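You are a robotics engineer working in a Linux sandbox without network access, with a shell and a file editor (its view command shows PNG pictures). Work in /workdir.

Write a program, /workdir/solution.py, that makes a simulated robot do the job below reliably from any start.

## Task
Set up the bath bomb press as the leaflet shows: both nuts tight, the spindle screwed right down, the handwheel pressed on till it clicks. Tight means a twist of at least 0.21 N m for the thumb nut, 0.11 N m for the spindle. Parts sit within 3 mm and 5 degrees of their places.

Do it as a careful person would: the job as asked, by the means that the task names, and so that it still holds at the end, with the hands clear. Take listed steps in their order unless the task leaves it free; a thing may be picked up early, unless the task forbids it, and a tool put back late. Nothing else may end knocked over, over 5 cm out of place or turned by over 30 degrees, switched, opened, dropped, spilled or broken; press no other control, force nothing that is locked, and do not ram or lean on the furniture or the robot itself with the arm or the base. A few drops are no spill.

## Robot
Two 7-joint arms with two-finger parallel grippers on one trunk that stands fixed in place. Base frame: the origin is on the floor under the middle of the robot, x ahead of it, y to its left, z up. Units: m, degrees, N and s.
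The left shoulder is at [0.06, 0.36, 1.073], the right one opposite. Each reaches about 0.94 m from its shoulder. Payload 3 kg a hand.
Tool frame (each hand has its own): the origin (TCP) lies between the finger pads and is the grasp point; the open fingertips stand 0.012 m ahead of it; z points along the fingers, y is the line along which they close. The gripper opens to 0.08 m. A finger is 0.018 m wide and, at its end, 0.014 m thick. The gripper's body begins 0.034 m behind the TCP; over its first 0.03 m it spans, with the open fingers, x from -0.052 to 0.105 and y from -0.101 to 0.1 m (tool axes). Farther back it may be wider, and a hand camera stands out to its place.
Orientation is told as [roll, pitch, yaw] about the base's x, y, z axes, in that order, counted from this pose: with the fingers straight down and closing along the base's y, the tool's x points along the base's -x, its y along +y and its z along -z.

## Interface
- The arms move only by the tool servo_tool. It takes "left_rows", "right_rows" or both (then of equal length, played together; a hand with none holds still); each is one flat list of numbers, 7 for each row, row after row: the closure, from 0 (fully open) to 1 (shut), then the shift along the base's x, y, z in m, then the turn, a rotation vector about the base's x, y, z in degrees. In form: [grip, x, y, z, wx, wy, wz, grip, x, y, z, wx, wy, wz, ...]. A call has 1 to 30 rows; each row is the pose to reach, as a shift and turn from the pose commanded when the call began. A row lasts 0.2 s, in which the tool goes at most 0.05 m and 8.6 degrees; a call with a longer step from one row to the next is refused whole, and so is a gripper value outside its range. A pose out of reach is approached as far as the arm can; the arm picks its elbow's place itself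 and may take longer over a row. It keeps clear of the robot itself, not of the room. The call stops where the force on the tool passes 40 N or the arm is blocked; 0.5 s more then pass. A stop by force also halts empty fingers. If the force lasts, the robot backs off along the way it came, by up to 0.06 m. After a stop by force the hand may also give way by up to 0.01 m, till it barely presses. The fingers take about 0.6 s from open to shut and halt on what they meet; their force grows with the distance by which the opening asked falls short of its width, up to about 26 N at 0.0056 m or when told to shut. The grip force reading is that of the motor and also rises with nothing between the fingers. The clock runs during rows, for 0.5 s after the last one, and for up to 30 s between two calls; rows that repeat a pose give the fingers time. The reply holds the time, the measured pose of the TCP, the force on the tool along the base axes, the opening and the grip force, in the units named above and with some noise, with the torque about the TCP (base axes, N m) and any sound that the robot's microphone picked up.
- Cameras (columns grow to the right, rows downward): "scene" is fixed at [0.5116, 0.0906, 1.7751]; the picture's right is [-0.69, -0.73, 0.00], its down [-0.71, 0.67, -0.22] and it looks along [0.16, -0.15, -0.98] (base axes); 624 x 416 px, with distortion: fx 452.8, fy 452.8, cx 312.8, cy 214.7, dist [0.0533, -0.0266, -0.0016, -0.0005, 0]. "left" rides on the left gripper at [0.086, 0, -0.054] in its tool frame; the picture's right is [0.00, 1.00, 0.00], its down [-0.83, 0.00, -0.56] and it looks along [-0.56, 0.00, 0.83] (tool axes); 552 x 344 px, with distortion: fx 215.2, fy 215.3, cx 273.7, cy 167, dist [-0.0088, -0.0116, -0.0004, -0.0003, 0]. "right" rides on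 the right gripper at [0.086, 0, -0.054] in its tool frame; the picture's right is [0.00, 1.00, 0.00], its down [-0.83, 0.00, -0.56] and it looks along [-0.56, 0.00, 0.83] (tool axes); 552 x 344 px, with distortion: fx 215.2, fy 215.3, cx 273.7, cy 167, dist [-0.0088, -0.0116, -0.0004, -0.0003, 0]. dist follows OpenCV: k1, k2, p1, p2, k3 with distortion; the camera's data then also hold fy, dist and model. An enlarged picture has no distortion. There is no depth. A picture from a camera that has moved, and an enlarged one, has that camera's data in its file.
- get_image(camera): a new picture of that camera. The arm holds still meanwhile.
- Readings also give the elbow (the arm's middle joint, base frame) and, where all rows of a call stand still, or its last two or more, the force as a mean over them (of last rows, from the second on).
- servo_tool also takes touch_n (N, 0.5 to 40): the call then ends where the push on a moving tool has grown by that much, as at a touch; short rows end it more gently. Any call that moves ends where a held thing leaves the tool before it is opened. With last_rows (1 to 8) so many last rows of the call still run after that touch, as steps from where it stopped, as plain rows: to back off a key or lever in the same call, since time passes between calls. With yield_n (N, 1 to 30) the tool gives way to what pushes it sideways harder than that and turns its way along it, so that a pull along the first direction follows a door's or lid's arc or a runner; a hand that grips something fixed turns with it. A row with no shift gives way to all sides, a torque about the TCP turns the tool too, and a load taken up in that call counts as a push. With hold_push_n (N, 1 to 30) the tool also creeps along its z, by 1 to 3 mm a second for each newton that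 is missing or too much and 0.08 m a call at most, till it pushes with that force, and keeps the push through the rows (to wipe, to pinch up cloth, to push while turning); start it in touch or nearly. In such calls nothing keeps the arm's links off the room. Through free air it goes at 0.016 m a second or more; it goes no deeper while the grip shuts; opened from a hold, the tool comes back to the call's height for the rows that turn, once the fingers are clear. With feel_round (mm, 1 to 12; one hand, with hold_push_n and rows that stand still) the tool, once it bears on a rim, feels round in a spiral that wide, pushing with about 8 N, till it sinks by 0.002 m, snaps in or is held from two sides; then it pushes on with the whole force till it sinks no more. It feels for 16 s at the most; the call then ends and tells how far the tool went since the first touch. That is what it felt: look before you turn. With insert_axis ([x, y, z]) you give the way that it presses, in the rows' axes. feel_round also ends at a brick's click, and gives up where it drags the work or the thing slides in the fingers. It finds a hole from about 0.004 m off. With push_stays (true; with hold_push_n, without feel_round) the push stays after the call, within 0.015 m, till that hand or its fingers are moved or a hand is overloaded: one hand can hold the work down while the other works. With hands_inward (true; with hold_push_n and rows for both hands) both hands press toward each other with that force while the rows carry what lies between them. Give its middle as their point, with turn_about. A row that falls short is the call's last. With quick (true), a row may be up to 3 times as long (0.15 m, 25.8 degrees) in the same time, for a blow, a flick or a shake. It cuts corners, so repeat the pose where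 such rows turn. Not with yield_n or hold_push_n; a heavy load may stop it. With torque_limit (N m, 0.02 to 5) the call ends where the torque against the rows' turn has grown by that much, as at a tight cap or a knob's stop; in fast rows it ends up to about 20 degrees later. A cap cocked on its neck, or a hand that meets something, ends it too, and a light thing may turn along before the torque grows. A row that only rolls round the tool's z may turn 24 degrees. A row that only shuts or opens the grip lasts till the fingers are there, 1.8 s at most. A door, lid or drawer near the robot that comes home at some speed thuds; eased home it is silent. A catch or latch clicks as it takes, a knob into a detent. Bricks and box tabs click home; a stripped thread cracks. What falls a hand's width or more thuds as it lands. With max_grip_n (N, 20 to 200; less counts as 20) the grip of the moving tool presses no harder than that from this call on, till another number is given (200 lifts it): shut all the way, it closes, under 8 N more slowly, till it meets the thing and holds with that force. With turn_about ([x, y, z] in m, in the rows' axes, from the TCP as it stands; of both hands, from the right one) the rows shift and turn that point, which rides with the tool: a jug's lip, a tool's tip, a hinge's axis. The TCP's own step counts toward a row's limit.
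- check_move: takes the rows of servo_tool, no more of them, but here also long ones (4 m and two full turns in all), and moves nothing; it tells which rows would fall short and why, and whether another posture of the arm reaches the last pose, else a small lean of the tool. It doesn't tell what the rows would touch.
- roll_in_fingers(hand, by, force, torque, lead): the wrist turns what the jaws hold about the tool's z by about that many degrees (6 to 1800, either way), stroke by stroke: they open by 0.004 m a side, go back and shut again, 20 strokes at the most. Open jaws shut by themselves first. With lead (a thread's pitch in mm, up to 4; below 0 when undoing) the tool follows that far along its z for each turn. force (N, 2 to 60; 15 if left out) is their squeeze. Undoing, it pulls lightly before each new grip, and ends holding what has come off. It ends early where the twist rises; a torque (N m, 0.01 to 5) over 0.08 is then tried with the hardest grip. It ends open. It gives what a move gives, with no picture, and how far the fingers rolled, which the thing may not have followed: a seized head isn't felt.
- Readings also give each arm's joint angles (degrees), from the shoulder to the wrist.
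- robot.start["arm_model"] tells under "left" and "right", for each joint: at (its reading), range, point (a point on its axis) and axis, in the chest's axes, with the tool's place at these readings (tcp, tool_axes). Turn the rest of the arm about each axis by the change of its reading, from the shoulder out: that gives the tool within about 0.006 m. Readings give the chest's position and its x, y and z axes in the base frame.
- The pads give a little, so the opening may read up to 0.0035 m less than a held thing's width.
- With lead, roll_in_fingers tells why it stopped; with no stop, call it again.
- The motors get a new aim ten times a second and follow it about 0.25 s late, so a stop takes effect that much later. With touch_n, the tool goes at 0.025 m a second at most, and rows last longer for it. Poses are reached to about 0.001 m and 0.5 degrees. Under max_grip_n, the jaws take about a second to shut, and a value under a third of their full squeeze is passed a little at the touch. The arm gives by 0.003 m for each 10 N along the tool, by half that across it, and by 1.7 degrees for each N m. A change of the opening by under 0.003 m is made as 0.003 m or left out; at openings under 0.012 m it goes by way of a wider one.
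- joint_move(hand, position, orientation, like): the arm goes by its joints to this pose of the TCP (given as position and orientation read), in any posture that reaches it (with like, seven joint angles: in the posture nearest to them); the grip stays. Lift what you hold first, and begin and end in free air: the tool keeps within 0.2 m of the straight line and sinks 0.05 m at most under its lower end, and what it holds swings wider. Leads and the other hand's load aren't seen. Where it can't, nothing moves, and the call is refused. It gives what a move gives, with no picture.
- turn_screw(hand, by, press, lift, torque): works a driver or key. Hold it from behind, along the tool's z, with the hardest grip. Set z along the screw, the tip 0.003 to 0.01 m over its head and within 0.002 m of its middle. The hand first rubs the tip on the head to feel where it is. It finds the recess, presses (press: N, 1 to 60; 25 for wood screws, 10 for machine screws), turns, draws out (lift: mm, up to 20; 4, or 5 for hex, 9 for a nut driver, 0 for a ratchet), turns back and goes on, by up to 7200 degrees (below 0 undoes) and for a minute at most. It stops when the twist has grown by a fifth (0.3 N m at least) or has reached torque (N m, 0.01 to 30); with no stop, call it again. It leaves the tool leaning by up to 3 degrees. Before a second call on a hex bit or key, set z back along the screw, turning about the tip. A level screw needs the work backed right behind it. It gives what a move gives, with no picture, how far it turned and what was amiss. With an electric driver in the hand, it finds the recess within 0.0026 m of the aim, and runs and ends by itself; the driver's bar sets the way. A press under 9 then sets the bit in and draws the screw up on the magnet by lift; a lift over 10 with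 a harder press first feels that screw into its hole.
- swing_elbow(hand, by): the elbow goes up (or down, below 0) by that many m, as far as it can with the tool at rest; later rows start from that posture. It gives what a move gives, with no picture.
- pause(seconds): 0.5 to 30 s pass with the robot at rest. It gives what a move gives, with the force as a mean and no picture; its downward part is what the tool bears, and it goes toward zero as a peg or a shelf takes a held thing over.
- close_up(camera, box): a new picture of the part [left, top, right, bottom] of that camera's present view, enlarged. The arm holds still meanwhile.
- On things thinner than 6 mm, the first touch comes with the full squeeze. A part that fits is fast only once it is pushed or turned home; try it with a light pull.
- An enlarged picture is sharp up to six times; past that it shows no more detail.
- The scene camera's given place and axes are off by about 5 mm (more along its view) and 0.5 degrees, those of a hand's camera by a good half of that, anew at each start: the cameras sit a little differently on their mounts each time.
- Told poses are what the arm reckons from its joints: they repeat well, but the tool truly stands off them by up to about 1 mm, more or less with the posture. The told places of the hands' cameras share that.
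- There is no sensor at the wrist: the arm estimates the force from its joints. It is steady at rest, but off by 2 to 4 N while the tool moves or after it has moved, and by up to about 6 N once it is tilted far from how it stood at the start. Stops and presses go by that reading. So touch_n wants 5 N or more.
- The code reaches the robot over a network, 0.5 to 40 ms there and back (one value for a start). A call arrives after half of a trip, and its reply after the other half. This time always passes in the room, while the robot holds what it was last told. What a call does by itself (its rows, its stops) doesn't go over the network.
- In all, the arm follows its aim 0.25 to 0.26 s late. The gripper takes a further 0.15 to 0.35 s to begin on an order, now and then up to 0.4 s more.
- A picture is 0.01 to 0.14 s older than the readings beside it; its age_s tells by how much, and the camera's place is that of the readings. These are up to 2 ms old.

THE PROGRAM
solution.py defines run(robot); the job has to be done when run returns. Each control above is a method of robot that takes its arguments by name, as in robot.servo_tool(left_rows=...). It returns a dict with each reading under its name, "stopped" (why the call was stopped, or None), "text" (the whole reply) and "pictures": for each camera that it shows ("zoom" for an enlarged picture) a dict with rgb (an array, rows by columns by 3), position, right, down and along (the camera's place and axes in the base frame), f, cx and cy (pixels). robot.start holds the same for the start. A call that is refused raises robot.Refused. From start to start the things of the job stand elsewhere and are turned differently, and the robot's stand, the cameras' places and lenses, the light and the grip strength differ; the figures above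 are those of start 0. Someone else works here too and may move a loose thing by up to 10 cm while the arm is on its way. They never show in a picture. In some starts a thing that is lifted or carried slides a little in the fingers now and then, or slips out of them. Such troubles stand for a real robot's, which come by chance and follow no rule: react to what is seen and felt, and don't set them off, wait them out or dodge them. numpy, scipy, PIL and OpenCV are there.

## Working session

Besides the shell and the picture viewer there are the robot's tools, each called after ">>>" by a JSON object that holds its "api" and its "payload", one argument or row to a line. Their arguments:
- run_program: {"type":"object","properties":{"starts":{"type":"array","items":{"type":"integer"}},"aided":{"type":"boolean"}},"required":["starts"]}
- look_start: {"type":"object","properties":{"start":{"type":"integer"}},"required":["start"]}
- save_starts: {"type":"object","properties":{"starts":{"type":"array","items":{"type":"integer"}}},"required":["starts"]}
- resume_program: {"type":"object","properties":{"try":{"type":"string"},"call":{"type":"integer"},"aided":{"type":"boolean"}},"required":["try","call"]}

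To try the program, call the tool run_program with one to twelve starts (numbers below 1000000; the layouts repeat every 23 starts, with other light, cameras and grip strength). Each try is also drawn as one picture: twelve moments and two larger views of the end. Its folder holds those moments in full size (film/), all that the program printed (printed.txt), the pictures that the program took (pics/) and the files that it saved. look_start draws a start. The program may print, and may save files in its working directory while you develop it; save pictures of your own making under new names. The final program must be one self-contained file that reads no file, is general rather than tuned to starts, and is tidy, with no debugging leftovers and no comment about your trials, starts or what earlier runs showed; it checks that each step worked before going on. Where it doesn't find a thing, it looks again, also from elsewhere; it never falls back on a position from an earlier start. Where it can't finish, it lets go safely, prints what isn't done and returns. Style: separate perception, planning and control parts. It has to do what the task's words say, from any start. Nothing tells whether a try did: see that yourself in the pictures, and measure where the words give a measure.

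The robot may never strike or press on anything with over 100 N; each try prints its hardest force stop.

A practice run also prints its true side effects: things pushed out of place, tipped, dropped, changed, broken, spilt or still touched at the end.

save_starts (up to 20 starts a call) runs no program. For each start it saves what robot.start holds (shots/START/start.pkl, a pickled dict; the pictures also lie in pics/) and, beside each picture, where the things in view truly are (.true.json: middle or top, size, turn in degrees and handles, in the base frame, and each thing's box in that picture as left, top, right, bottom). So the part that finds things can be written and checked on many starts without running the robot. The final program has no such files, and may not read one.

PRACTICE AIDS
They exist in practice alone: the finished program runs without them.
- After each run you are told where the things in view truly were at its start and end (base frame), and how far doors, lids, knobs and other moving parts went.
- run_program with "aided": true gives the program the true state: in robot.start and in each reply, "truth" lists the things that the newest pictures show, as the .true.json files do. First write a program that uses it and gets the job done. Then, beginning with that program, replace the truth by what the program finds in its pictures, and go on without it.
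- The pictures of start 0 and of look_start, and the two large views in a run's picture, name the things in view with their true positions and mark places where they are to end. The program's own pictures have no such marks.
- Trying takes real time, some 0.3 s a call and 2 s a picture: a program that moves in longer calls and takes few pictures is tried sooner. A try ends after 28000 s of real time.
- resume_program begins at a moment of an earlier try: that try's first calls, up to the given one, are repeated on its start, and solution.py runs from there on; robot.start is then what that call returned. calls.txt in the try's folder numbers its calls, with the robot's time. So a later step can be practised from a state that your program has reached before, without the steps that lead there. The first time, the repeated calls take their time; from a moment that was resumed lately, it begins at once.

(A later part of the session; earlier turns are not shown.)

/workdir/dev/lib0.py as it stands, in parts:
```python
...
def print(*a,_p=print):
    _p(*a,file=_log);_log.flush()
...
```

```bash
cd /workdir; cat > /tmp/v.py <<'E'
import pickle,numpy as np,sys,cv2
from PIL import Image
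S={};ims=[]
for k in range(12):
    D,T=pickle.load(open('runs/010_start%d/data.pkl'%k,'rb'))
    ims+=[cv2.resize(D[i]['pic']['rgb'],None,fx=.5,fy=.5,interpolation=cv2.INTER_AREA) for i in(1,16)]
    for d in D:
        if d['tag']=='wide':continue
        p=d['pic'];hsv=cv2.cvtColor(cv2.GaussianBlur(p['rgb'],(0,0),1).astype('f4')/255,cv2.COLOR_RGB2HSV)
        for t in T:
            n=t['name'].split()[-1]
            if 'size' not in t or t.get('tilt',0)>20: continue
            c=np.array(t['centre']);a=np.linspace(0,6.28,12)
            ring=lambda r,z:np.c_[c[0]+r*np.cos(a),c[1]+r*np.sin(a),0*a+c[2]+z]
            y=np.radians(t['yaw']);ax=np.array([np.cos(y),np.sin(y),0]);ay=np.array([-ax[1],ax[0],0])
            P={'cup':ring(.015,.005),'plunger':ring(.015,-.01),'nut':ring(.009,.007),'handwheel':ring(.015,.012),'stand':np.array([c+ax*i+ay*j-[0,0,.069] for i in(-.05,.05) for j in(-.04,.04)]),'crossbar':np.array([c+ax*i for i in(-.05,-.03,.03,.05)]),'board':np.array([[*(c+ax*i+ay*j)[:2],.75] for i in(-.09,-.03,.03,.09) for j in(-.09,-.03,.03,.09)])}.get(n)
            if P is None: continue
            q=(P-p['position'])@np.array([p['right'],p['down'],p['along']]).T;uv=(p['f']*q[:,:2]/q[:,2:]+[p['cx'],p['cy']]).astype(int)
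            if (uv>0).all() and (uv<[552,300]).all(): S.setdefault(n,[]).append(np.median(hsv[uv[:,1],uv[:,0]]+[[0,0,0]]-(hsv[uv[:,1],uv[:,0],:1]>330)*np.array([360,0,0]),0))
for n,v in S.items(): print(n,len(v),np.percentile(v,[0,5,50,95,100],0).T.round(2).tolist())
Image.fromarray(np.vstack([np.hstack(ims[i:i+6]) for i in range(0,24,6)])).save('/tmp/m.png')
E
python /tmp/v.py
```

```text
stand 96 [[77.58, 94.44, 153.18, 171.55, 174.18], [0.14, 0.15, 0.27, 0.36, 0.38], [0.45, 0.47, 0.6, 0.76, 0.85]]
nut 82 [[34.4, 35.35, 37.9, 43.83, 53.6], [0.33, 0.71, 0.81, 0.86, 0.87], [0.43, 0.49, 0.6, 0.86, 1.0]]
plunger 54 [[-24.47, 90.19, 300.0, 318.62, 320.01], [0.2, 0.22, 0.25, 0.27, 0.28], [0.39, 0.41, 0.61, 0.71, 0.82]]
crossbar 45 [[90.55, 102.29, 152.02, 170.35, 173.39], [0.13, 0.14, 0.26, 0.36, 0.38], [0.44, 0.45, 0.59, 0.72, 0.77]]
handwheel 46 [[10.0, 23.08, 28.53, 58.75, 100.23], [0.02, 0.05, 0.2, 0.32, 0.34], [0.16, 0.18, 0.26, 0.43, 0.45]]
cup 37 [[-7.93, -6.66, 0.0, 7.18, 8.37], [0.34, 0.35, 0.44, 0.52, 0.55], [0.35, 0.38, 0.62, 0.77, 0.79]]
board 72 [[28.27, 29.48, 33.33, 36.05, 36.53], [0.39, 0.4, 0.48, 0.51, 0.54], [0.59, 0.63, 0.81, 0.94, 1.0]]
```

View /tmp/m.png

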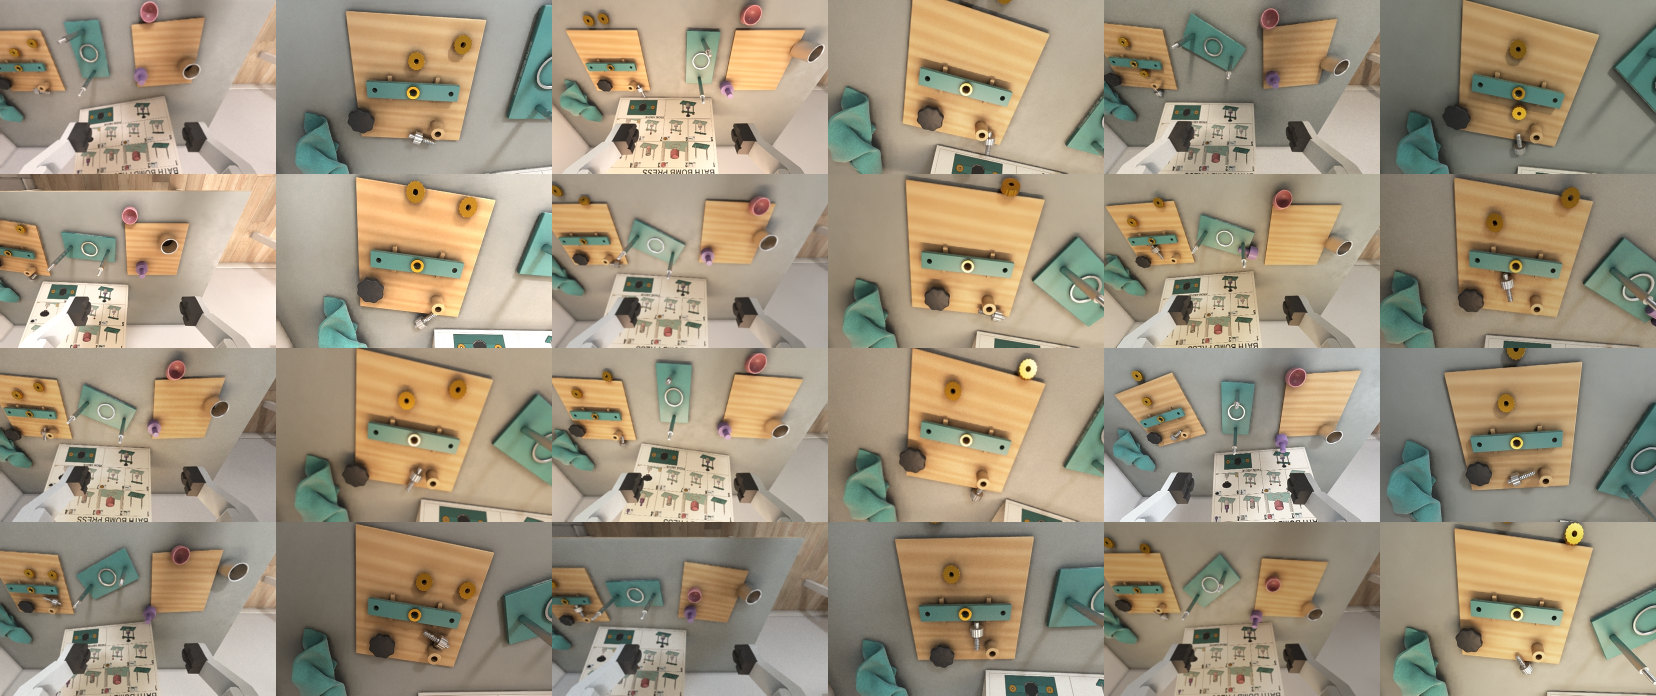

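```bash
cd /workdir; python - <<'E'
s=open('/tmp/v.py').read()
s=s.replace("    for d in D:\n","""    G={}
    for d in D:
        if d['tag']=='wide':
            p=d['pic'];X,Y=np.meshgrid(np.arange(.6,.95,.01),np.arange(-.6,.6,.01));q=(np.c_[X.ravel(),Y.ravel(),0*X.ravel()+.74]-p['position'])@np.array([p['right'],p['down'],p['along']]).T;uv=(p['f']*q[:,:2]/q[:,2:]+[p['cx'],p['cy']]).astype(int);ok=((uv>0)&(uv<[552,240])).all(1)
            G.setdefault(d['hand'],[]).append(p['rgb'][uv[ok,1],uv[ok,0]])
    for h in G:
        v=np.log(np.vstack(G[h])+8.);w=v[:,0]-v[:,2];lo,hi=np.percentile(w,[15,50]);G[h]=np.median(v[(w>=lo)&(w<=hi)],0)
    print(k,{h:np.exp(g).round() for h,g in G.items()})
    for d in D:
""",1)
s=s.replace("hsv=cv2.cvtColor(cv2.GaussianBlur(p['rgb'],(0,0),1).astype('f4')/255,cv2.COLOR_RGB2HSV)","l=np.log(cv2.GaussianBlur(p['rgb'],(0,0),1)+8.)-G[d['hand']];hsv=np.dstack([l[...,0]-l[...,1],l[...,2]-l[...,1],l[...,1]])")
s=s.replace("np.median(hsv[uv[:,1],uv[:,0]]+[[0,0,0]]-(hsv[uv[:,1],uv[:,0],:1]>330)*np.array([360,0,0]),0)","np.median(hsv[uv[:,1],uv[:,0]],0)")
exec(s)
E
```

```text
0 {'left': array([173., 162., 150.]), 'right': array([161., 159., 152.])}
1 {'left': array([214., 193., 168.]), 'right': array([190., 178., 157.])}
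2 {'left': array([143., 140., 127.]), 'right': array([132., 134., 124.])}
3 {'left': array([190., 179., 163.]), 'right': array([251., 242., 229.])}
4 {'left': array([183., 172., 158.]), 'right': array([186., 173., 151.])}
5 {'left': array([185., 173., 146.]), 'right': array([169., 158., 139.])}
6 {'left': array([177., 166., 148.]), 'right': array([199., 179., 152.])}
7 {'left': array([186., 172., 152.]), 'right': array([208., 188., 162.])}
8 {'left': array([159., 159., 152.]), 'right': array([137., 139., 134.])}
9 {'left': array([146., 142., 133.]), 'right': array([133., 125., 115.])}
10 {'left': array([146., 146., 140.]), 'right': array([154., 153., 145.])}
11 {'left': array([149., 139., 121.]), 'right': array([188., 180., 161.])}
stand 96 [[-0.44, -0.43, -0.34, -0.17, -0.14], [-0.05, -0.04, -0.01, 0.01, 0.02], [-0.25, -0.15, -0.02, 0.11, 0.23]]
nut 82 [[-0.07, 0.23, 0.29, 0.34, 0.37], [-1.24, -1.19, -1.06, -0.74, -0.21], [-0.6, -0.53, -0.28, 0.1, 0.44]]
plunger 54 [[0.11, 0.16, 0.19, 0.22, 0.23], [0.24, 0.25, 0.32, 0.37, 0.39], [-0.59, -0.53, -0.31, -0.15, -0.12]]
crossbar 45 [[-0.43, -0.42, -0.32, -0.2, -0.18], [-0.06, -0.05, -0.01, 0.01, 0.01], [-0.34, -0.29, -0.02, 0.15, 0.19]]
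handwheel 46 [[-0.15, 0.0, 0.05, 0.09, 0.09], [-0.06, -0.04, -0.0, 0.03, 0.05], [-1.17, -1.1, -0.87, -0.56, -0.51]]
cup 37 [[0.38, 0.4, 0.47, 0.54, 0.55], [0.02, 0.04, 0.08, 0.11, 0.11], [-0.95, -0.86, -0.5, -0.23, -0.13]]
board 72 [[0.1, 0.12, 0.18, 0.24, 0.25], [-0.32, -0.31, -0.27, -0.24, -0.23], [-0.29, -0.19, 0.03, 0.17, 0.23]]
```

```bash
mkdir -p /workdir/src; cd /workdir/src; cat > p1_geometry.py <<'E'
"""Assembles the bath bomb press.

The parts are found by fitting their edges to pictures from the hand cameras. Grasps
and paths are planned against a model of the hands, the arms and everything found.
Each step is checked by touch and by sight before the next one begins.
"""
from collections import namedtuple

import cv2
import numpy as np
from scipy.spatial.transform import Rotation

# ======================================================================================
# Geometry: metres and degrees; a pose is a 4 x 4 matrix, or a stack of them
# ======================================================================================

MM = 0.001
X, Y, Z = np.eye(3)


def length(vector):
    return np.linalg.norm(vector, axis=-1)


def unit(vector):
    return vector / (length(vector)[..., None] + 1e-12)


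def dot(a, b):
    return (a * b).sum(-1)


def heading(vector):
    return np.degrees(np.arctan2(vector[..., 1], vector[..., 0]))


def toward(angle):
    """The level unit vector with this heading."""
    angle = np.radians(angle)
    return np.stack([np.cos(angle), np.sin(angle), np.zeros_like(angle)], -1)


def angle_between(a, b):
    return np.degrees(np.arctan2(length(np.cross(a, b)), dot(a, b)))


def swing(a, b):
    """The shortest rotation vector that takes direction a to direction b."""
    return unit(np.cross(a, b)) * angle_between(a, b)[..., None]


def shift(vector):
    vector = np.asarray(vector, float)
    pose = np.tile(np.eye(4), vector.shape[:-1] + (1, 1))
    pose[..., :3, 3] = vector
    return pose


def turn(vector):
    vector = np.asarray(vector, float)
    matrices = Rotation.from_rotvec(vector.reshape(-1, 3), degrees=True).as_matrix()
    pose = shift(np.zeros_like(vector))
    pose[..., :3, :3] = matrices.reshape(vector.shape + (3,))
    return pose


def about(axis, angle):
    return turn(np.multiply.outer(angle, axis))


def turn_in_place(pose, vector, point=None):
    point = origin(pose) if point is None else point
    return shift(point) @ turn(vector) @ shift(-point) @ pose


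def turn_between(start, end):
    """The rotation vector, in base axes, from one pose's attitude to another's."""
    return Rotation.from_matrix(end[..., :3, :3] @ start[:3, :3].T).as_rotvec(degrees=True)


def origin(pose):
    return pose[..., :3, 3]


def axis_of(pose, index=2):
    return pose[..., :3, index]


def to_world(pose, points):
    if pose.ndim == 2:
        return points @ pose[:3, :3].T + pose[:3, 3]
    return points @ np.swapaxes(pose[..., :3, :3], -1, -2) + pose[..., None, :3, 3]


def to_local(pose, points):
    return (points - pose[:3, 3]) @ pose[:3, :3]


def relative(base, pose):
    return np.linalg.inv(base) @ pose


def spaced(start, end, step):
    """The middles of equal pieces, at most a step long, between two values."""
    count = max(1, int(np.ceil(abs(end - start) / step)))
    return start + (end - start) * (np.arange(count) + 0.5) / count


def grid(*values):
    return np.stack(np.meshgrid(*values, indexing='ij'), -1).reshape(-1, len(values))


class Round:
    """A cylinder or tube along z, given in millimetres."""

    def __init__(self, radius, low, high, bore=0, x=0):
        self.radius, self.low, self.high, self.bore = np.array([radius, low, high, bore]) * MM
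        self.foot = x * MM * X

    def distance(self, points):
        out = length((points - self.foot)[..., :2])
        side = np.maximum(out - self.radius, self.bore - out if self.bore else -1)
        end = np.maximum(self.low - points[..., 2], points[..., 2] - self.high)
        inside = np.minimum(np.maximum(side, end), 0)
        return np.hypot(np.maximum(side, 0), np.maximum(end, 0)) + inside

    def hides(self, points, eye, slack):
        start, ray = points - self.foot, eye - points + 1e-9

        def within(radius):
            a, b = dot(ray[:, :2], ray[:, :2]), dot(start[:, :2], ray[:, :2])
            root = np.sqrt(np.maximum(b * b - a * (dot(start[:, :2], start[:, :2]) - radius ** 2), 0))
            return (-b - root) / a, (-b + root) / a

        ends = (np.array([[self.low + slack], [self.high - slack]]) - start[:, 2]) / ray[:, 2]
        enter, leave = within(self.radius - slack)
        enter = np.maximum(np.maximum(enter, ends.min(0)), 0)
        leave = np.minimum(np.minimum(leave, ends.max(0)), 1)
        if not self.bore:
            return enter < leave
        into_bore, out_of_bore = within(self.bore + slack)
        return (enter < leave) & ((enter < into_bore) | (leave > out_of_bore))

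    def skin(self, step):
        """Points on the outer surface, and their normals."""
        rings = [(self.radius, z, 0) for z in (self.low, *spaced(self.low, self.high, step), self.high)]
        for radius in spaced(self.bore, self.radius, step):
            rings += [(radius, self.low, -1), (radius, self.high, 1)]
        points, normals = [], []
        for radius, z, face in rings:
            out = toward(spaced(0, 360, min(60, np.degrees(step / radius))))
            points.append(self.foot + radius * out + z * Z)
            normals.append(np.tile(face * Z, (len(out), 1)) if face else out)
        return np.vstack(points), np.vstack(normals)


class Block:
    """The solid between two level rectangles (x0, x1, y0, y1), given in millimetres."""

    def __init__(self, low, high, bottom, top=None):
        corners = MM * np.array([[(x0, y0, z), (x1, y0, z), (x1, y1, z), (x0, y1, z)]
                                 for z, (x0, x1, y0, y1) in ((low, bottom), (high, top or bottom))])
        sides = [[corners[0, k - 1], corners[0, k], corners[1, k], corners[1, k - 1]] for k in range(4)]
        self.faces = np.array(sides + [corners[0, ::-1], corners[1]])
        self.normals = unit(np.cross(self.faces[:, 2] - self.faces[:, 0], self.faces[:, 3] - self.faces[:, 1]))
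        self.levels = dot(self.normals, self.faces[:, 0])

    def distance(self, points):
        return (points @ self.normals.T - self.levels).max(-1)

    def hides(self, points, eye, slack):
        rate = (eye - points) @ self.normals.T + 1e-12
        crossing = (self.levels - slack - points @ self.normals.T) / rate
        enter = np.where(rate < 0, crossing, 0).max(1)
        return np.maximum(enter, 0) < np.minimum(np.where(rate > 0, crossing, 1).min(1), 1)

    def skin(self, step):
        points, normals = [], []
        for (a, b, c, d), normal in zip(self.faces, self.normals):
            counts = 1 + np.ceil(np.array([length(b - a), length(d - a)]) / step).astype(int)
            u, v = grid(*(np.linspace(0, 1, count) for count in counts)).T[..., None]
            points.append((a + u * (b - a)) * (1 - v) + (d + u * (c - d)) * v)
            normals.append(np.tile(normal, (len(u), 1)))
        return np.vstack(points), np.vstack(normals)


E
cat > p2_models.py <<'E'
# ======================================================================================
# Models: solids and edges of the parts, in millimetres from the middle of their base
# ======================================================================================

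TABLE = 0.74
WORK_AREA = (0.50, 1.02, -0.75, 0.75)


def circle(radius, z, face=1, wall=1, x=0, lobes=(0, 0), step=2.5):
    """An edge as points, tangents and the normals of the two faces that meet there."""
    angle = spaced(0, 360, min(30, np.degrees(step / radius)))
    out, along = toward(angle), toward(angle + 90)
    count, depth = lobes
    phase = np.radians(count * angle)[:, None]
    tangents = unit(radius * along - depth * count * np.sin(phase) * out)
    points = x * X + (radius + depth * np.cos(phase)) * out + z * Z
    return np.stack([points * MM, tangents, np.tile(face * Z, (len(out), 1)), wall * np.cross(tangents, Z)], 1)


def line(start, end, first, second, step):
    start, end = np.array(start, float), np.array(end, float)
    along = unit(end - start)
    return np.array([[(start + s * along) * MM, along, first, second] for s in spaced(0, length(end - start), step)])


def rectangle(half_x, half_y, z, face=1, x=0, step=5):
    corners = np.array([(-1, -1, 1), (1, -1, 1), (1, 1, 1), (-1, 1, 1)]) * (half_x, half_y, z) + x * X
    return np.vstack([line(corners[k - 1], corners[k], face * Z, np.cross(unit(corners[k] - corners[k - 1]), Z), step)
                      for k in range(4)])


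def flank(radius, low, high, x=0, step=2.5):
    """The outline of a cylinder's side, as rows of a point on the axis and the radius."""
    return MM * np.array([(x, 0, z, radius) for z in spaced(low, high, step)])


class Shape:
    """What a kind of thing looks like and how much room it takes.

    tilts: the leans at which it may be found; None for things that always lie flat.
    period: the turn about z after which it looks the same; 0 for round things.
    dull: only its outline shows, not its creases.
    """

    def __init__(self, name, solids, edges=(), flanks=(), colour=None, tilts=None, period=0, dull=False):
        self.name, self.solids, self.colour = name, solids, colour
        self.tilts, self.period, self.dull = tilts, period, dull
        self.edges = np.vstack([np.zeros((0, 4, 3)), *edges])
        self.flanks = np.vstack([np.zeros((0, 4)), *flanks])
        corners = np.vstack([solid.skin(0.05)[0] for solid in solids])
        self.centre = (corners.min(0) + corners.max(0)) / 2
        self.radius = length(corners - self.centre).max()
        self.skin = np.vstack([solid.skin(max(6 * MM, self.radius / 10))[0] for solid in solids])
        self.body = solids[0].skin(self.radius / 3)

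    def distance(self, points):
        return np.min([solid.distance(points) for solid in self.solids], 0)

    def outline(self, eyes, every=1):
        """For each eye: the edge points, their tangents, and which of them face it."""
        points, tangents, first, second = np.moveaxis(self.edges[::every], 1, 0)
        facing = [eyes @ normals.T > dot(normals, points) for normals in (first, second)]
        facing = facing[0] ^ facing[1] if self.dull else facing[0] | facing[1]
        middles, radii = self.flanks[::every, :3], self.flanks[::every, 3:]
        level = (eyes[:, None] - middles) * (1, 1, 0)
        cosine = np.minimum(radii / (length(level)[..., None] + 1e-9), 1)
        near = middles + radii * cosine * unit(level)
        aside = radii * np.sqrt(1 - cosine ** 2) * np.cross(Z, unit(level))
        points = np.concatenate([np.broadcast_to(points, (len(eyes), *points.shape)), near + aside, near - aside], 1)
        tangents = np.vstack([tangents, np.tile(Z, (2 * len(middles), 1))])
        return points, tangents, np.hstack([facing, np.ones((len(eyes), 2 * len(middles)), bool)])


class Thing:
    """A shape at a pose."""

    def __init__(self, shape, pose):
        self.shape, self.pose = shape, pose

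    @property
    def centre(self):
        return to_world(self.pose, self.shape.centre)

    def distance(self, points):
        return self.shape.distance(to_local(self.pose, points))

    def hides(self, points, eye):
        points, eye = to_local(self.pose, points), to_local(self.pose, eye)
        ray = unit(eye - points)
        close = length(np.cross(self.shape.centre - points, ray)) < self.shape.radius
        hidden = np.zeros(len(points), bool)
        if close.any():
            hidden[close] = np.any([solid.hides(points[close], eye, 0.5 * MM) for solid in self.shape.solids], 0)
        return hidden


POSTS = (-72, 72)
STAND = Shape(
    'stand',
    [Block(0, 12.3, (-100, 100, -55, 55)), Round(31.5, 12.3, 19.4, bore=26),
     *(Round(7, 12.3, 135, x=x) for x in POSTS), *(Round(4, 135, 164.5, x=x) for x in POSTS)],
    [rectangle(100, 55, 12.3), circle(31.5, 19.3), circle(26, 19.3, wall=-1),
     *(circle(radius, z, x=x, step=2) for x in POSTS for radius, z in ((7, 135), (3, 165)))],
    [*(flank(7, 45, 135, x, step=4) for x in POSTS), *(flank(4, 136, 163, x, step=2) for x in POSTS)],
    colour='teal', period=180)
CUP = Shape(
    'cup', [Round(25.5, 0, 31, bore=23)],
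    [circle(25.5, 0, face=-1), circle(25.3, 31.3), circle(23, 32, wall=-1)], [flank(25.5, 1, 30)],
    colour='pink', tilts=(0, 20, 90, 180))
SLEEVE = Shape(
    'sleeve', [Round(29.5, 0, 57, bore=26)],
    [circle(29.5, 0, face=-1), circle(29.4, 57.5), circle(26, 56.7, wall=-1)], [flank(29.5, 1, 56, step=4)],
    tilts=(0, 18, 90))
PLUNGER = Shape(
    'plunger', [Round(25.5, 0, 31.5), Round(11, 31.5, 72.5)],
    [circle(25.5, 0, face=-1), circle(25.5, 31.5), circle(10.4, 73, step=2)], [flank(25.5, 1, 30), flank(11, 33, 71)],
    colour='purple', tilts=(0, 18, 90))
CROSSBAR = Shape(
    'crossbar', [Block(0, 12, (-87, 87, -15, 15)), Round(11.8, 12, 16.4, bore=6.2)],
    [rectangle(87, 15, 12), rectangle(87, 15, 0, face=-1), circle(11.8, 16.2, step=2), circle(6.2, 16.8, wall=-1, step=2),
     *(circle(4.5, 12, wall=-1, x=x, step=2) for x in POSTS)],
    colour='teal', tilts=(0,), period=180)
NUT = Shape(
    'thumb nut', [Round(14.6, 5.5, 15, bore=4.2), Round(8.5, 0, 5.5, bore=4.2)],
    [circle(14.6, 15), circle(14.6, 5.5, face=-1), circle(4.3, 15, wall=-1, step=1.5), circle(8.5, 0, face=-1)],
    [flank(14.6, 6, 14.5)], colour='brass', tilts=(0, 25, 55, 180))
SPINDLE = Shape(
    'spindle', [Round(13.8, 36, 52), Round(5.7, 0.5, 36), Round(5, 52, 63.5)],
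    [circle(13.8, 36, face=-1), circle(13.8, 52), circle(4.4, 64), circle(4.4, 0, face=-1)],
    [flank(5.5, 1, 35, step=2), flank(13.8, 36, 52, step=2), flank(5, 52, 63, step=2)], tilts=(90, 75, 0))
WHEEL = Shape(
    'handwheel', [Round(25.5, 14.5, 25.3), Round(11.5, 0, 14.5)],
    [circle(25.5, 25.3, lobes=(8, 1.3)), circle(25.5, 14.5, face=-1, lobes=(8, 1.3)), circle(11.5, 0, face=-1)],
    [flank(26, 15, 25), flank(11.5, 0, 14)], colour='black', tilts=(0, 20, 180), period=45, dull=True)
BOARD = Shape(
    'board', [Block(0, 10, (-115, 115, -120, 120))], [rectangle(115, 120, 9.5, step=8)], colour='wood', period=180)
RAILS = Shape('rails', [Block(10, 20, (x - 4, x + 4, -26, 26)) for x in (-45, 45)])
HOLDER = Shape('holder', [Round(13.5, 10, 50)], [circle(13.5, 50), circle(6.5, 50, wall=-1)], colour='wood')
HOLDER_ON_BOARD = shift([-0.055, 0.080, 0])
LEAFLET = Shape(
    'leaflet', [Block(0, 265, (-210, 210, -96, 96), (-210, 210, -2, 2))],
    [line((-210, -96, 2), (210, -96, 2), Z, -Y, 10),
     *(line((x, -96, 2), (x, -30, 184), Z, -Y, 10) for x in (-210, 210))], period=360)

FINGER = Shape('finger', [Block(-8, 12.5, (-9, 9, 0, 15), (-9, 9, 0, 14)),
                          Block(-34, -8, (-10.5, 10.5, 11, 27), (-9, 9, 0, 15))])
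PALM = Shape('palm', [Block(-100, -34, (-32, 32, -101, 101), (-20, 20, -101, 101)),
                      Block(-78, -34, (66, 106, -20, 20)), Block(-112, -78, (20, 70, -15, 15), (55, 100, -15, 15)),
                      Block(-82, -38, (-52, -25, -16, 16)), Round(46, -160, -100), Block(-150, -115, (-25, 25, 40, 85))])


def fingers(tool, opening):
    return [Thing(FINGER, tool @ about(Z, side) @ shift(opening / 2 * Y)) for side in (0, 180)]


E
cat > p3_perception.py <<'E'
# ======================================================================================
# Perception
# ======================================================================================

# Bounds on log(red / green), log(blue / green) and log(green), against the table's grey.
COLOURS = {
    'teal': ((-2, -0.09), (-0.25, 0.25), (-2, 2)),
    'pink': ((0.29, 2), (-0.10, 0.25), (-2, 2)),
    'purple': ((0.05, 0.5), (0.15, 2), (-2, 2)),
    'brass': ((-0.2, 1), (-4, -0.56), (-2, 2)),
    'wood': ((0, 0.45), (-0.55, -0.14), (-1, 2)),
    'black': ((-0.25, 0.2), (-0.16, 0.2), (-4, -0.36)),
}

# How far a pose may be from its guess: shifts (m) and turns (degrees) along three axes.
FLAT = np.array([0.05, 0.05, 0.2 * MM, 0.03, 0.03, 30])
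LOOSE = np.array([0.02, 0.02, 0.01, 20, 20, 20])
MOUNT = np.array([2 * MM] * 3 + [0.3] * 3)
RADIANS = np.array([1, 1, 1] + [np.pi / 180] * 3)

Match = namedtuple('Match', 'edges colour count')
Sighting = namedtuple('Sighting', 'points gradients offsets strengths scales')


def moved(pose, twist, point):
    return shift(twist[:3]) @ turn_in_place(pose, twist[3:], point)


def sample(image, pixels):
    """The image's values at these pixels; zero outside it."""
    height, width = image.shape[:2]
    column, row = np.moveaxis(np.rint(np.clip(pixels, -1, 9999)).astype(int), -1, 0)
    inside = (column >= 0) & (row >= 0) & (column < width) & (row < height)
    values = image.reshape(height * width, -1)[np.where(inside, row * width + column, 0)]
    return values * inside[..., None], inside


class Camera:
    """What is learnt about a hand camera: the error of its mount, and its colour cast."""

    def __init__(self):
        self.mount = np.zeros(6)
        self.grey = np.zeros(3)

    def balance(self, views):
        spots = grid(np.arange(0.6, 0.95, 0.01), np.arange(-0.6, 0.6, 0.01), [TABLE])
        seen = [sample(view.logs[:240], view.project(spots)[0]) for view in views]
        logs = np.vstack([values[inside] for values, inside in seen])
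        warmth = logs[:, 0] - logs[:, 2]
        low, high = np.percentile(warmth, [15, 50])
        self.grey = np.median(logs[(warmth >= low) & (warmth <= high)], 0)


class View:
    """An undistorted picture from a hand camera."""

    def __init__(self, picture, camera, tool, opening):
        self.camera, self.tool = camera, tool
        self.fingers = fingers(tool, opening)
        left, _, right = np.linalg.svd(np.transpose([picture[key] for key in ('right', 'down', 'along')]))
        self.told = shift(picture['position'])
        self.told[:3, :3] = left @ right
        self.focal, self.middle = picture['f'], np.array([picture['cx'], picture['cy']])
        self.rgb = picture['rgb']
        self.image = cv2.GaussianBlur(np.sqrt(self.rgb.astype(np.float32) / 255), (0, 0), 0.8)
        self.maps = {}

    @property
    def logs(self):
        return np.log(255 * self.image ** 2 + 8)

    @property
    def pose(self):
        return self.told @ shift(self.camera.mount[:3]) @ turn(self.camera.mount[3:])

    def project(self, points):
        local = to_local(self.pose, points)
        depth = np.maximum(local[..., 2:], 1e-3)
        return self.focal * local[..., :2] / depth + self.middle, depth[..., 0]

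    def scale(self, point):
        """Pixels to a metre at this point."""
        return self.focal / max(0.05, self.project(point)[1])

    def shows(self, point):
        return bool(sample(self.image, self.project(point)[0])[1])

    def edge_map(self, blur):
        """Edges as vectors of twice their normal's angle, spread over some pixels."""
        level = max(1, round(2 * np.log2(blur)))
        if 'edges' not in self.maps:
            dx, dy = (cv2.Sobel(self.image, cv2.CV_32F, *order) / 4 for order in ((1, 0), (0, 1)))
            doubled = np.dstack([dot(dx, dx) - dot(dy, dy), 2 * dot(dx, dy)])
            power = length(doubled)
            angle = np.arctan2(doubled[..., 1], doubled[..., 0]) / 2
            rows, columns = np.indices(power.shape, np.float32)
            beside = [cv2.remap(power, columns + s * np.cos(angle), rows + s * np.sin(angle), cv2.INTER_LINEAR)
                      for s in (-1, 1)]
            ridge = power >= np.maximum(*beside)
            self.maps['edges'] = doubled * (ridge / (power + 0.05 ** 2))[..., None]
        if level not in self.maps:
            sigma = 2 ** (level / 2)
            field = cv2.GaussianBlur(self.maps['edges'], (0, 0), sigma) * np.float32(2.5 * sigma)
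            self.maps[level] = field / np.maximum(length(field), 1)[..., None]
        return self.maps[level]

    def colour_map(self, colour):
        """How much each pixel has this colour. Steel has none, and shows by its edges."""
        if colour is None:
            return length(self.edge_map(2))
        if colour not in self.maps:
            red, green, blue = np.moveaxis(self.logs - self.camera.grey, -1, 0)
            margins = [np.minimum(value - low, high - value)
                       for value, (low, high) in zip((red - green, blue - green, green), COLOURS[colour])]
            self.maps[colour] = np.clip(0.5 + np.min(margins, 0) / 0.08, 0, 1).astype(np.float32)
        return self.maps[colour]

    def nearest_edges(self, pixels, normals, reach):
        """How far along each normal the likeliest edge lies, and how strong it is."""
        half = int(np.clip(3 * reach.max(), 4, 60))
        steps = np.arange(-half - 2, half + 3)
        along = normals[:, ::-1] * (1, -1)
        profile = 0
        for aside in (-2, 0, 2):
            spots = ((pixels + aside * along)[:, None] + normals[:, None] * steps[:, None]).astype(np.float32)
            profile = profile + cv2.remap(self.image, spots, None, cv2.INTER_LINEAR, borderMode=cv2.BORDER_REPLICATE) / 3
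        slope = length(profile[:, 2:] - profile[:, :-2])
        before, here, after = slope[:, :-2], slope[:, 1:-1], slope[:, 2:]
        steps = steps[2:-2]
        score = ((here >= before) & (here >= after)) * here ** 2 / (here ** 2 + 0.04 ** 2)
        score = score * np.exp(-0.5 * (steps / reach[:, None]) ** 2)
        best = np.arange(len(pixels)), score.argmax(1)
        between = 0.5 * (before - after)[best] / np.minimum((before - 2 * here + after)[best], -1e-6)
        return steps[best[1]] + np.clip(between, -0.5, 0.5), score[best]

    def unhidden(self, points, things):
        eye = origin(self.pose)
        seen = sample(self.image[4:-4, 4:-4, :1], self.project(points)[0] - 4)[1]
        for thing in (*things, *self.fingers):
            if seen.any():
                seen[seen] = ~thing.hides(points[seen], eye)
        return seen

    def sight(self, thing, others, reach):
        """Pairs the thing's visible edge points with edges in the picture."""
        pose = self.pose
        points, tangents, facing = thing.shape.outline(to_local(thing.pose, origin(pose))[None])
        points, tangents = to_world(thing.pose, points[facing]), tangents[facing[0]] @ thing.pose[:3, :3].T
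        seen = self.unhidden(points, [thing, *others])
        if not seen.any():
            return None
        points, tangents = points[seen], tangents[seen]
        pixels, depth = self.project(points)
        across = np.cross(points - origin(pose), tangents) @ pose[:3, :3]
        across /= length(across[:, :2])[:, None] + 1e-12
        scales = self.focal / depth
        offsets, strengths = self.nearest_edges(pixels, across[:, :2], np.maximum(reach * scales, 1.2))
        return Sighting(points, scales[:, None] * across @ pose[:3, :3].T, offsets, strengths, scales)


def refine(things, views, others, spread, reaches=(4, 2.5, 1.5, 1, 0.7), axes=np.eye(4), cameras=()):
    """Moves the things till their edges lie on those in the views.

    spread holds each near its guess, along the given axes. reaches (mm) is how far to
    look for edges in each round. The mounts of the listed cameras are corrected as well.
    """
    guesses = [(thing.pose, thing.centre) for thing in things]
    state = np.concatenate([np.zeros(6 * len(things)), *(camera.mount for camera in cameras)])
    prior = np.diag(np.concatenate([np.tile(spread, len(things)), np.tile(MOUNT, len(cameras))]) ** -2.0)
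    basis = axes[:3, :3]
    for reach in reaches:
        slopes, offsets, weights, noises = [], [], [], []
        for view in views:
            for k, thing in enumerate(things):
                seen = view.sight(thing, [other for other in (*things, *others) if other is not thing], reach * MM)
                if seen is None:
                    continue
                slope = np.zeros((len(seen.points), len(state) // 6, 2, 3))
                slope[:, k] = np.stack([seen.gradients, np.cross(seen.points - thing.centre, seen.gradients)], 1) @ basis
                if view.camera in cameras:
                    lever = np.cross(seen.points - origin(view.pose), seen.gradients)
                    slot = len(things) + cameras.index(view.camera)
                    slope[:, slot] = -np.stack([seen.gradients, lever], 1) @ view.pose[:3, :3]
                slopes.append(slope.reshape(len(slope), -1) * np.tile(RADIANS, len(state) // 6))
                offsets.append(seen.offsets)
                weights.append(seen.strengths)
                noises.append(np.hypot(0.6, 0.2 * reach * MM * seen.scales))
        if not slopes:
            return
        slope, offset, weight, noise = map(np.concatenate, (slopes, offsets, weights, noises))
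        step, trust = np.zeros(len(state)), np.ones(len(offset))
        for _ in range(5):
            weighted = slope.T * (0.15 * weight * trust / noise ** 2)
            step = np.linalg.solve(weighted @ slope + prior, weighted @ offset - prior @ state)
            trust = 1 / (1 + ((offset - slope @ step) / noise) ** 2)
        state = state + step
        twists = state.reshape(-1, 6)
        for thing, (pose, centre), twist in zip(things, guesses, twists):
            thing.pose = moved(pose, (twist.reshape(2, 3) @ basis.T).ravel(), centre)
        for camera, twist in zip(cameras, twists[len(things):]):
            camera.mount = twist


def match(thing, views, others, reach=0.8):
    """The share of the thing's visible edges, and of its colour, that the views bear out."""
    others = [other for other in others if other is not thing]
    strengths, colours = [np.zeros(0)], [np.zeros(0)]
    for view in views:
        seen = view.sight(thing, others, reach * MM)
        if seen is None:
            continue
        strengths.append(seen.strengths)
        if thing.shape.colour:
            points, normals = thing.shape.body
            points = to_world(thing.pose, points - MM * normals)
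            facing = dot(unit(origin(view.pose) - points), normals @ thing.pose[:3, :3].T) > 0.3
            points = points[facing & view.unhidden(points, others)]
            colours.append(sample(view.colour_map(thing.shape.colour), view.project(points)[0])[0][:, 0])
    strengths, colours = np.concatenate(strengths), np.concatenate(colours)
    return Match(strengths.sum() / (len(strengths) + 3), colours.mean() if len(colours) else 1.0, len(strengths))


def agreement(shape, poses, views, blur):
    """A quick score for many poses of a shape, which ignores what hides what."""
    every = max(1, (len(shape.edges) + 2 * len(shape.flanks)) // 80)
    body, normals = (values[::max(1, len(values) // 30)] for values in shape.body)
    scores = []
    for batch in np.array_split(poses, len(poses) // 2000 + 1):
        edges = colour = edge_count = colour_count = 0
        for view in views:
            to_camera = relative(view.pose, batch)
            eyes = -np.einsum('nji,nj->ni', to_camera[:, :3, :3], origin(to_camera))
            points, tangents, facing = shape.outline(eyes, every)
            to_camera = to_camera.astype(np.float32)
            points = to_world(to_camera, points.astype(np.float32))
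            tangents = tangents.astype(np.float32) @ np.swapaxes(to_camera[:, :3, :3], 1, 2)
            flat = points[..., :2] / np.maximum(points[..., 2:], 1e-3)
            du, dv = np.moveaxis(tangents[..., :2] - flat * tangents[..., 2:], -1, 0)
            field = view.edge_map(blur * view.scale(np.median(origin(poses), 0)))
            field = sample(field, view.focal * flat + view.middle)[0]
            response = (field[..., 0] * (dv * dv - du * du) - 2 * field[..., 1] * du * dv) / (du * du + dv * dv + 1e-9)
            edges, edge_count = edges + dot(response, facing), edge_count + facing.sum(1)
            if shape.colour:
                facing = eyes @ normals.T > dot(normals, body)
                points = to_world(to_camera, body - 2 * MM * normals)
                pixels = view.focal * points[..., :2] / np.maximum(points[..., 2:], 1e-3) + view.middle
                colour = colour + dot(sample(view.colour_map(shape.colour), pixels)[0][..., 0], facing)
                colour_count = colour_count + facing.sum(1)
        scores.append(edges / (edge_count + 5) + 0.5 * colour / (colour_count + 1))
    return np.concatenate(scores)


def attitudes(shape, step):
    """The ways a shape may rest, as poses with its centre over the origin of a level surface."""
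    fine = np.degrees(2 * step / shape.radius)
    rests = []
    for tilt in shape.tilts or (0,):
        ways = spaced(0, 360, fine / max(1e-3, np.sin(np.radians(tilt))))
        spins = spaced(0, shape.period, fine)
        rests += [about(Z, way) @ about(Y, tilt) @ about(Z, spin) for way in ways for spin in spins]
    rests = np.array(rests)
    lowest = to_world(rests, shape.skin)[..., 2].min(1)
    return shift(-(rests[:, :3, :3] @ shape.centre) * (1, 1, 0) - lowest[:, None] * Z) @ rests


def floor_under(points, things):
    """The height of the table, board or stand under these points."""
    floor = np.full(points.shape[:-1], TABLE)
    for thing in things:
        if thing.shape in (BOARD, STAND):
            plate = thing.shape.solids[0]
            over = plate.distance(to_local(thing.pose, points) * (1, 1, 0) + 5 * MM * Z) < 0
            floor[over] = TABLE + plate.levels[-1]
    return floor


def likely_spots(shape, views, area, known, step):
    """Free places on the table or boards where the views show something of the shape's kind."""
    spots = grid(np.arange(area[0], area[1], step), np.arange(area[2], area[3], step), [TABLE])
    if shape.tilts is None:
        if shape.colour is None:
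            return spots
        middles = spots + 0.01 * Z
    else:
        spots[:, 2] = floor_under(spots, known)
        middles = spots + (0.014 if shape is SPINDLE else 1.4 * shape.centre[2]) * Z
    total = count = 0
    for view in views:
        cue = cv2.GaussianBlur(view.colour_map(shape.colour), (0, 0), min(shape.radius / 4, 0.01) * view.scale(middles.mean(0)))
        values, inside = sample(cue, view.project(middles)[0])
        total, count = total + values[:, 0], count + inside
    cue = total / np.maximum(count, min(2, len(views)))
    for thing in known:
        if shape.tilts is None:
            cue[thing.distance(spots + 5 * MM * Z) < 0.04] = 0
        else:
            cue[thing.distance(spots + 0.012 * Z) < (0.003 if thing.shape not in (BOARD, STAND) else -1)] = 0
    best = np.argsort(-cue)[:1500]
    return spots[best[cue[best] > 0.5 * cue.max()] if shape.colour else best] if cue.max() > 0.1 else spots[:0]


def distinct(shape, poses, scores, count):
    """The best poses that differ from each other."""
    centres, chosen = to_world(poses, shape.centre[None])[:, 0], []
    scores = scores.copy()
    while len(chosen) < count and scores.max() > -9:
        best = scores.argmax()
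        chosen.append(poses[best])
        alike = angle_between(axis_of(poses), axis_of(poses[best])) < 35
        if shape.period >= 180:
            alike &= np.abs(axis_of(poses, 0) @ axis_of(poses[best], 0)) > 0.9
        scores[alike & (length(centres - centres[best]) < 0.3 * shape.radius)] = -9
    return np.array(chosen)


def climb(shape, poses, views, step):
    """Improves each pose by trying small changes of it, ever finer."""
    random = np.random.default_rng(0)
    free = np.ones(6) if shape.tilts else np.array([1, 1, 0, 0, 0, 1])
    for size in step * np.array([1, 0.8, 0.6, 0.45, 0.3]):
        twists = random.normal(size=(len(poses), 50, 6)) * free * 0.7 * np.repeat([size, np.degrees(size / shape.radius)], 3)
        twists[:, 0] = 0
        centres = to_world(poses, shape.centre[None])
        trials = shift(twists[..., :3] + centres) @ turn(twists[..., 3:]) @ shift(-centres) @ poses[:, None]
        scores = agreement(shape, trials.reshape(-1, 4, 4), views, 0.7 * size).reshape(len(poses), -1)
        poses = trials[np.arange(len(poses)), scores.argmax(1)]
    return poses, scores.max(1)


def merit(found):
    """Favours the pose that explains the most edges."""
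    return (found.edges * min(1, 0.5 + found.colour) - 0.4) * np.sqrt(found.count)


def convincing(found):
    return found.edges > 0.5 and found.colour > 0.3 and found.count >= 20


def best_fit(shape, seeds, views, known, step):
    """The best fitting thing that grows out of these poses, with its match."""
    seeds = distinct(shape, seeds, agreement(shape, seeds, views, 0.8 * step), 14)
    results = []
    for pose in distinct(shape, *climb(shape, seeds, views, step), 5):
        thing = Thing(shape, pose)
        refine([thing], views, known, LOOSE if shape.tilts else FLAT, np.array([0.5, 0.35, 0.25, 0.2]) * step / MM)
        results.append((thing, match(thing, views, known, step / MM / 6)))
    return max(results, key=lambda result: merit(result[1]))


def find(shape, views, known, area=WORK_AREA):
    """Searches an area of the table for a thing of this shape; None if there is none."""
    step = float(np.clip(shape.radius / 12, 5 * MM, 15 * MM))
    spots = likely_spots(shape, views, area, known, step)
    if not len(spots):
        return None
    rests = attitudes(shape, step)
    if shape is LEAFLET:
        rests = rests[axis_of(rests, 1)[:, 0] > 0.8]
    thing, found = best_fit(shape, (shift(spots)[:, None] @ rests).reshape(-1, 4, 4), views, known, step)
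    return thing if convincing(found) else None


def find_fixtures(boards, views):
    """The holder and the rails that one of the boards carries."""
    frames = np.array([board.pose @ about(Z, quarter) for board in boards for quarter in (0, 90, 180, 270)])
    frame = frames[agreement(HOLDER, frames @ HOLDER_ON_BOARD, views, 3 * MM).argmax()]
    holder = Thing(HOLDER, frame @ HOLDER_ON_BOARD)
    refine([holder], views, [], FLAT)
    return [holder, Thing(RAILS, frame)] if convincing(match(holder, views, [])) else []


E
cat > /workdir/dev/off.py <<'E'
import sys,pickle,time,os
os.environ['OMP_NUM_THREADS']='1';os.environ['OPENBLAS_NUM_THREADS']='1'
import glob
for f in sorted(glob.glob('/workdir/src/p[1-4]_*.py')): exec(compile(open(f).read(),f,'exec'))
cv2.setNumThreads(1)
from PIL import Image
np.set_printoptions(precision=4,suppress=True,linewidth=200)
def load(path):
    D=pickle.load(open(path,'rb'));T=None
    if isinstance(D,tuple): D,T=D
    cams={'left':Camera(),'right':Camera()};V=[]
    for d in D:
        tool=shift(d['p']);tool[:3,:3]=d['R'];v=View(d['pic'],cams[d['hand']],tool,d.get('open',0.08));v.tag=d['tag'];v.hand=d['hand'];V.append(v)
    return V,cams,T
def draw(view,things,scale=1):
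    im=cv2.resize(view.rgb,None,fx=scale,fy=scale,interpolation=cv2.INTER_CUBIC)
    for t in things:
        s=view.sight(t,[o for o in things if o is not t],0.8*MM)
        if s is None: continue
        for u,w in zip((view.project(s.points)[0]+.5)*scale-.5,s.strengths): cv2.circle(im,tuple((u*16).round().astype(int)),12,(0,255,0) if w>.5 else (255,0,0),-1,cv2.LINE_AA,4)
    return im
def sheet(ims,cols,out='/tmp/m.png'):
    ims=list(ims)
    while len(ims)%cols: ims.append(ims[0]*0)
    Image.fromarray(np.vstack([np.hstack(ims[k:k+cols]) for k in range(0,len(ims),cols)])).save(out)
NAMES={'stand':'stand','cup':'cup','sleeve':'sleeve','plunger':'plunger','crossbar':'crossbar','thumb nut':'nut','spindle':'spindle','handwheel':'handwheel','board':'board','leaflet':'leaflet'}
def err(thing,T):
    c=[t for t in T if t['name'].split()[-1]==NAMES[thing.shape.name]]
    t=min(c,key=lambda t:length(np.array(t['centre'])-thing.centre));d=(thing.centre-t['centre'])*1000
    if thing.shape in(BOARD,LEAFLET): return 'd%.0f y%.1f'%(length(d[:2]),(heading(axis_of(thing.pose,0))-t['yaw']+45)%90-45)
    return 'd%.1f t%.0f'%(length(d),angle_between(axis_of(thing.pose),Z)-t['tilt'])
E
cat > /workdir/dev/t1.py <<'E'
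from off import *
import off
_bf=off.best_fit;last=[None]
def bf(*a):
    r=_bf(*a);last[0]=r;return r
off.best_fit=bf
def F(shape,views,known,T,*a):
    t0=time.time();last[0]=None;r=find(shape,views,known,*a)
    if last[0] is None: print('  ',shape.name,'nothing',end=';');return None
    th,m=last[0];print(' %s%s %s e%.2f c%.2f %.1fs'%('' if r else 'NO ',shape.name[-5:],err(th,T),m.edges,m.colour,time.time()-t0),end=';',flush=True);return r
for k in map(int,sys.argv[1:]):
    V,cams,T=load('/workdir/runs/010_start%d/data.pkl'%k);print('\n',k,end='')
    wide=[v for v in V if v.tag=='wide']
    for h,c in cams.items(): c.balance([v for v in wide if v.hand==h])
    known=[]
    def add(t):
        if t: known.append(t)
        return t
    stand=add(F(STAND,wide,known,T));b=[add(F(BOARD,wide,known,T)) for _ in range(2)];add(F(LEAFLET,wide,known,T,(0.9,1.25,-.45,.45)))
    sv=[v for v in V if v.tag=='stand'];refine([stand],sv,known,FLAT,(6,4,3,2,1.5,1,.7,.7),cameras=list(cams.values()))
    print('\n   stand',err(stand,T),'%.2f'%match(stand,sv,known).edges,[(c.mount*[1e3,1e3,1e3,1,1,1]).round(2).tolist() for c in cams.values()])
    bv=[v for v in V if v.tag=='board'];b=[x for x in b if x]
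    refine(b,bv,known,FLAT);fx=find_fixtures(b,bv);known+=fx
    if fx: print('   holder',to_local(fx[1].pose,origin(fx[0].pose))[:2],end='')
    for sh in(CUP,PLUNGER,CROSSBAR,NUT,NUT,WHEEL,SLEEVE,SPINDLE):
        h='left' if sh in(CUP,PLUNGER,SLEEVE) else 'right'
        add(F(sh,[v for v in bv if v.hand==h],known,T))
    sheet([draw(v,known) for v in [wide[1],wide[3],sv[1],*bv]],3,'/tmp/s%d.png'%k)
print()
E
cd /workdir/dev; python t1.py 3
```

```text
 3 stand d5.4 t0 e0.68 c0.73 0.9s; board d2 y-0.2 e0.69 c0.52 0.8s; board d6 y-0.6 e0.72 c0.63 0.5s; aflet d2 y0.5 e0.68 c1.00 0.7s;
   stand d0.6 t0 0.76 [[1.15, -1.31, -2.56, -0.08, 0.02, 0.09], [-3.57, 0.46, 0.84, -0.12, -0.17, -0.3]]
   holder [-0.0549  0.0803] cup d2.5 t5 e0.69 c0.69 0.4s; unger d0.9 t1 e0.73 c0.93 0.4s; NO ssbar d17.6 t5 e0.48 c0.64 0.5s; b nut d0.1 t3 e0.75 c1.00 0.3s; b nut d1.2 t1 e0.71 c0.97 0.3s; wheel d0.9 t3 e0.81 c0.98 1.1s; leeve d2.0 t1 e0.77 c1.00 1.5s; NO indle d168.8 t8 e0.40 c1.00 3.2s;
```

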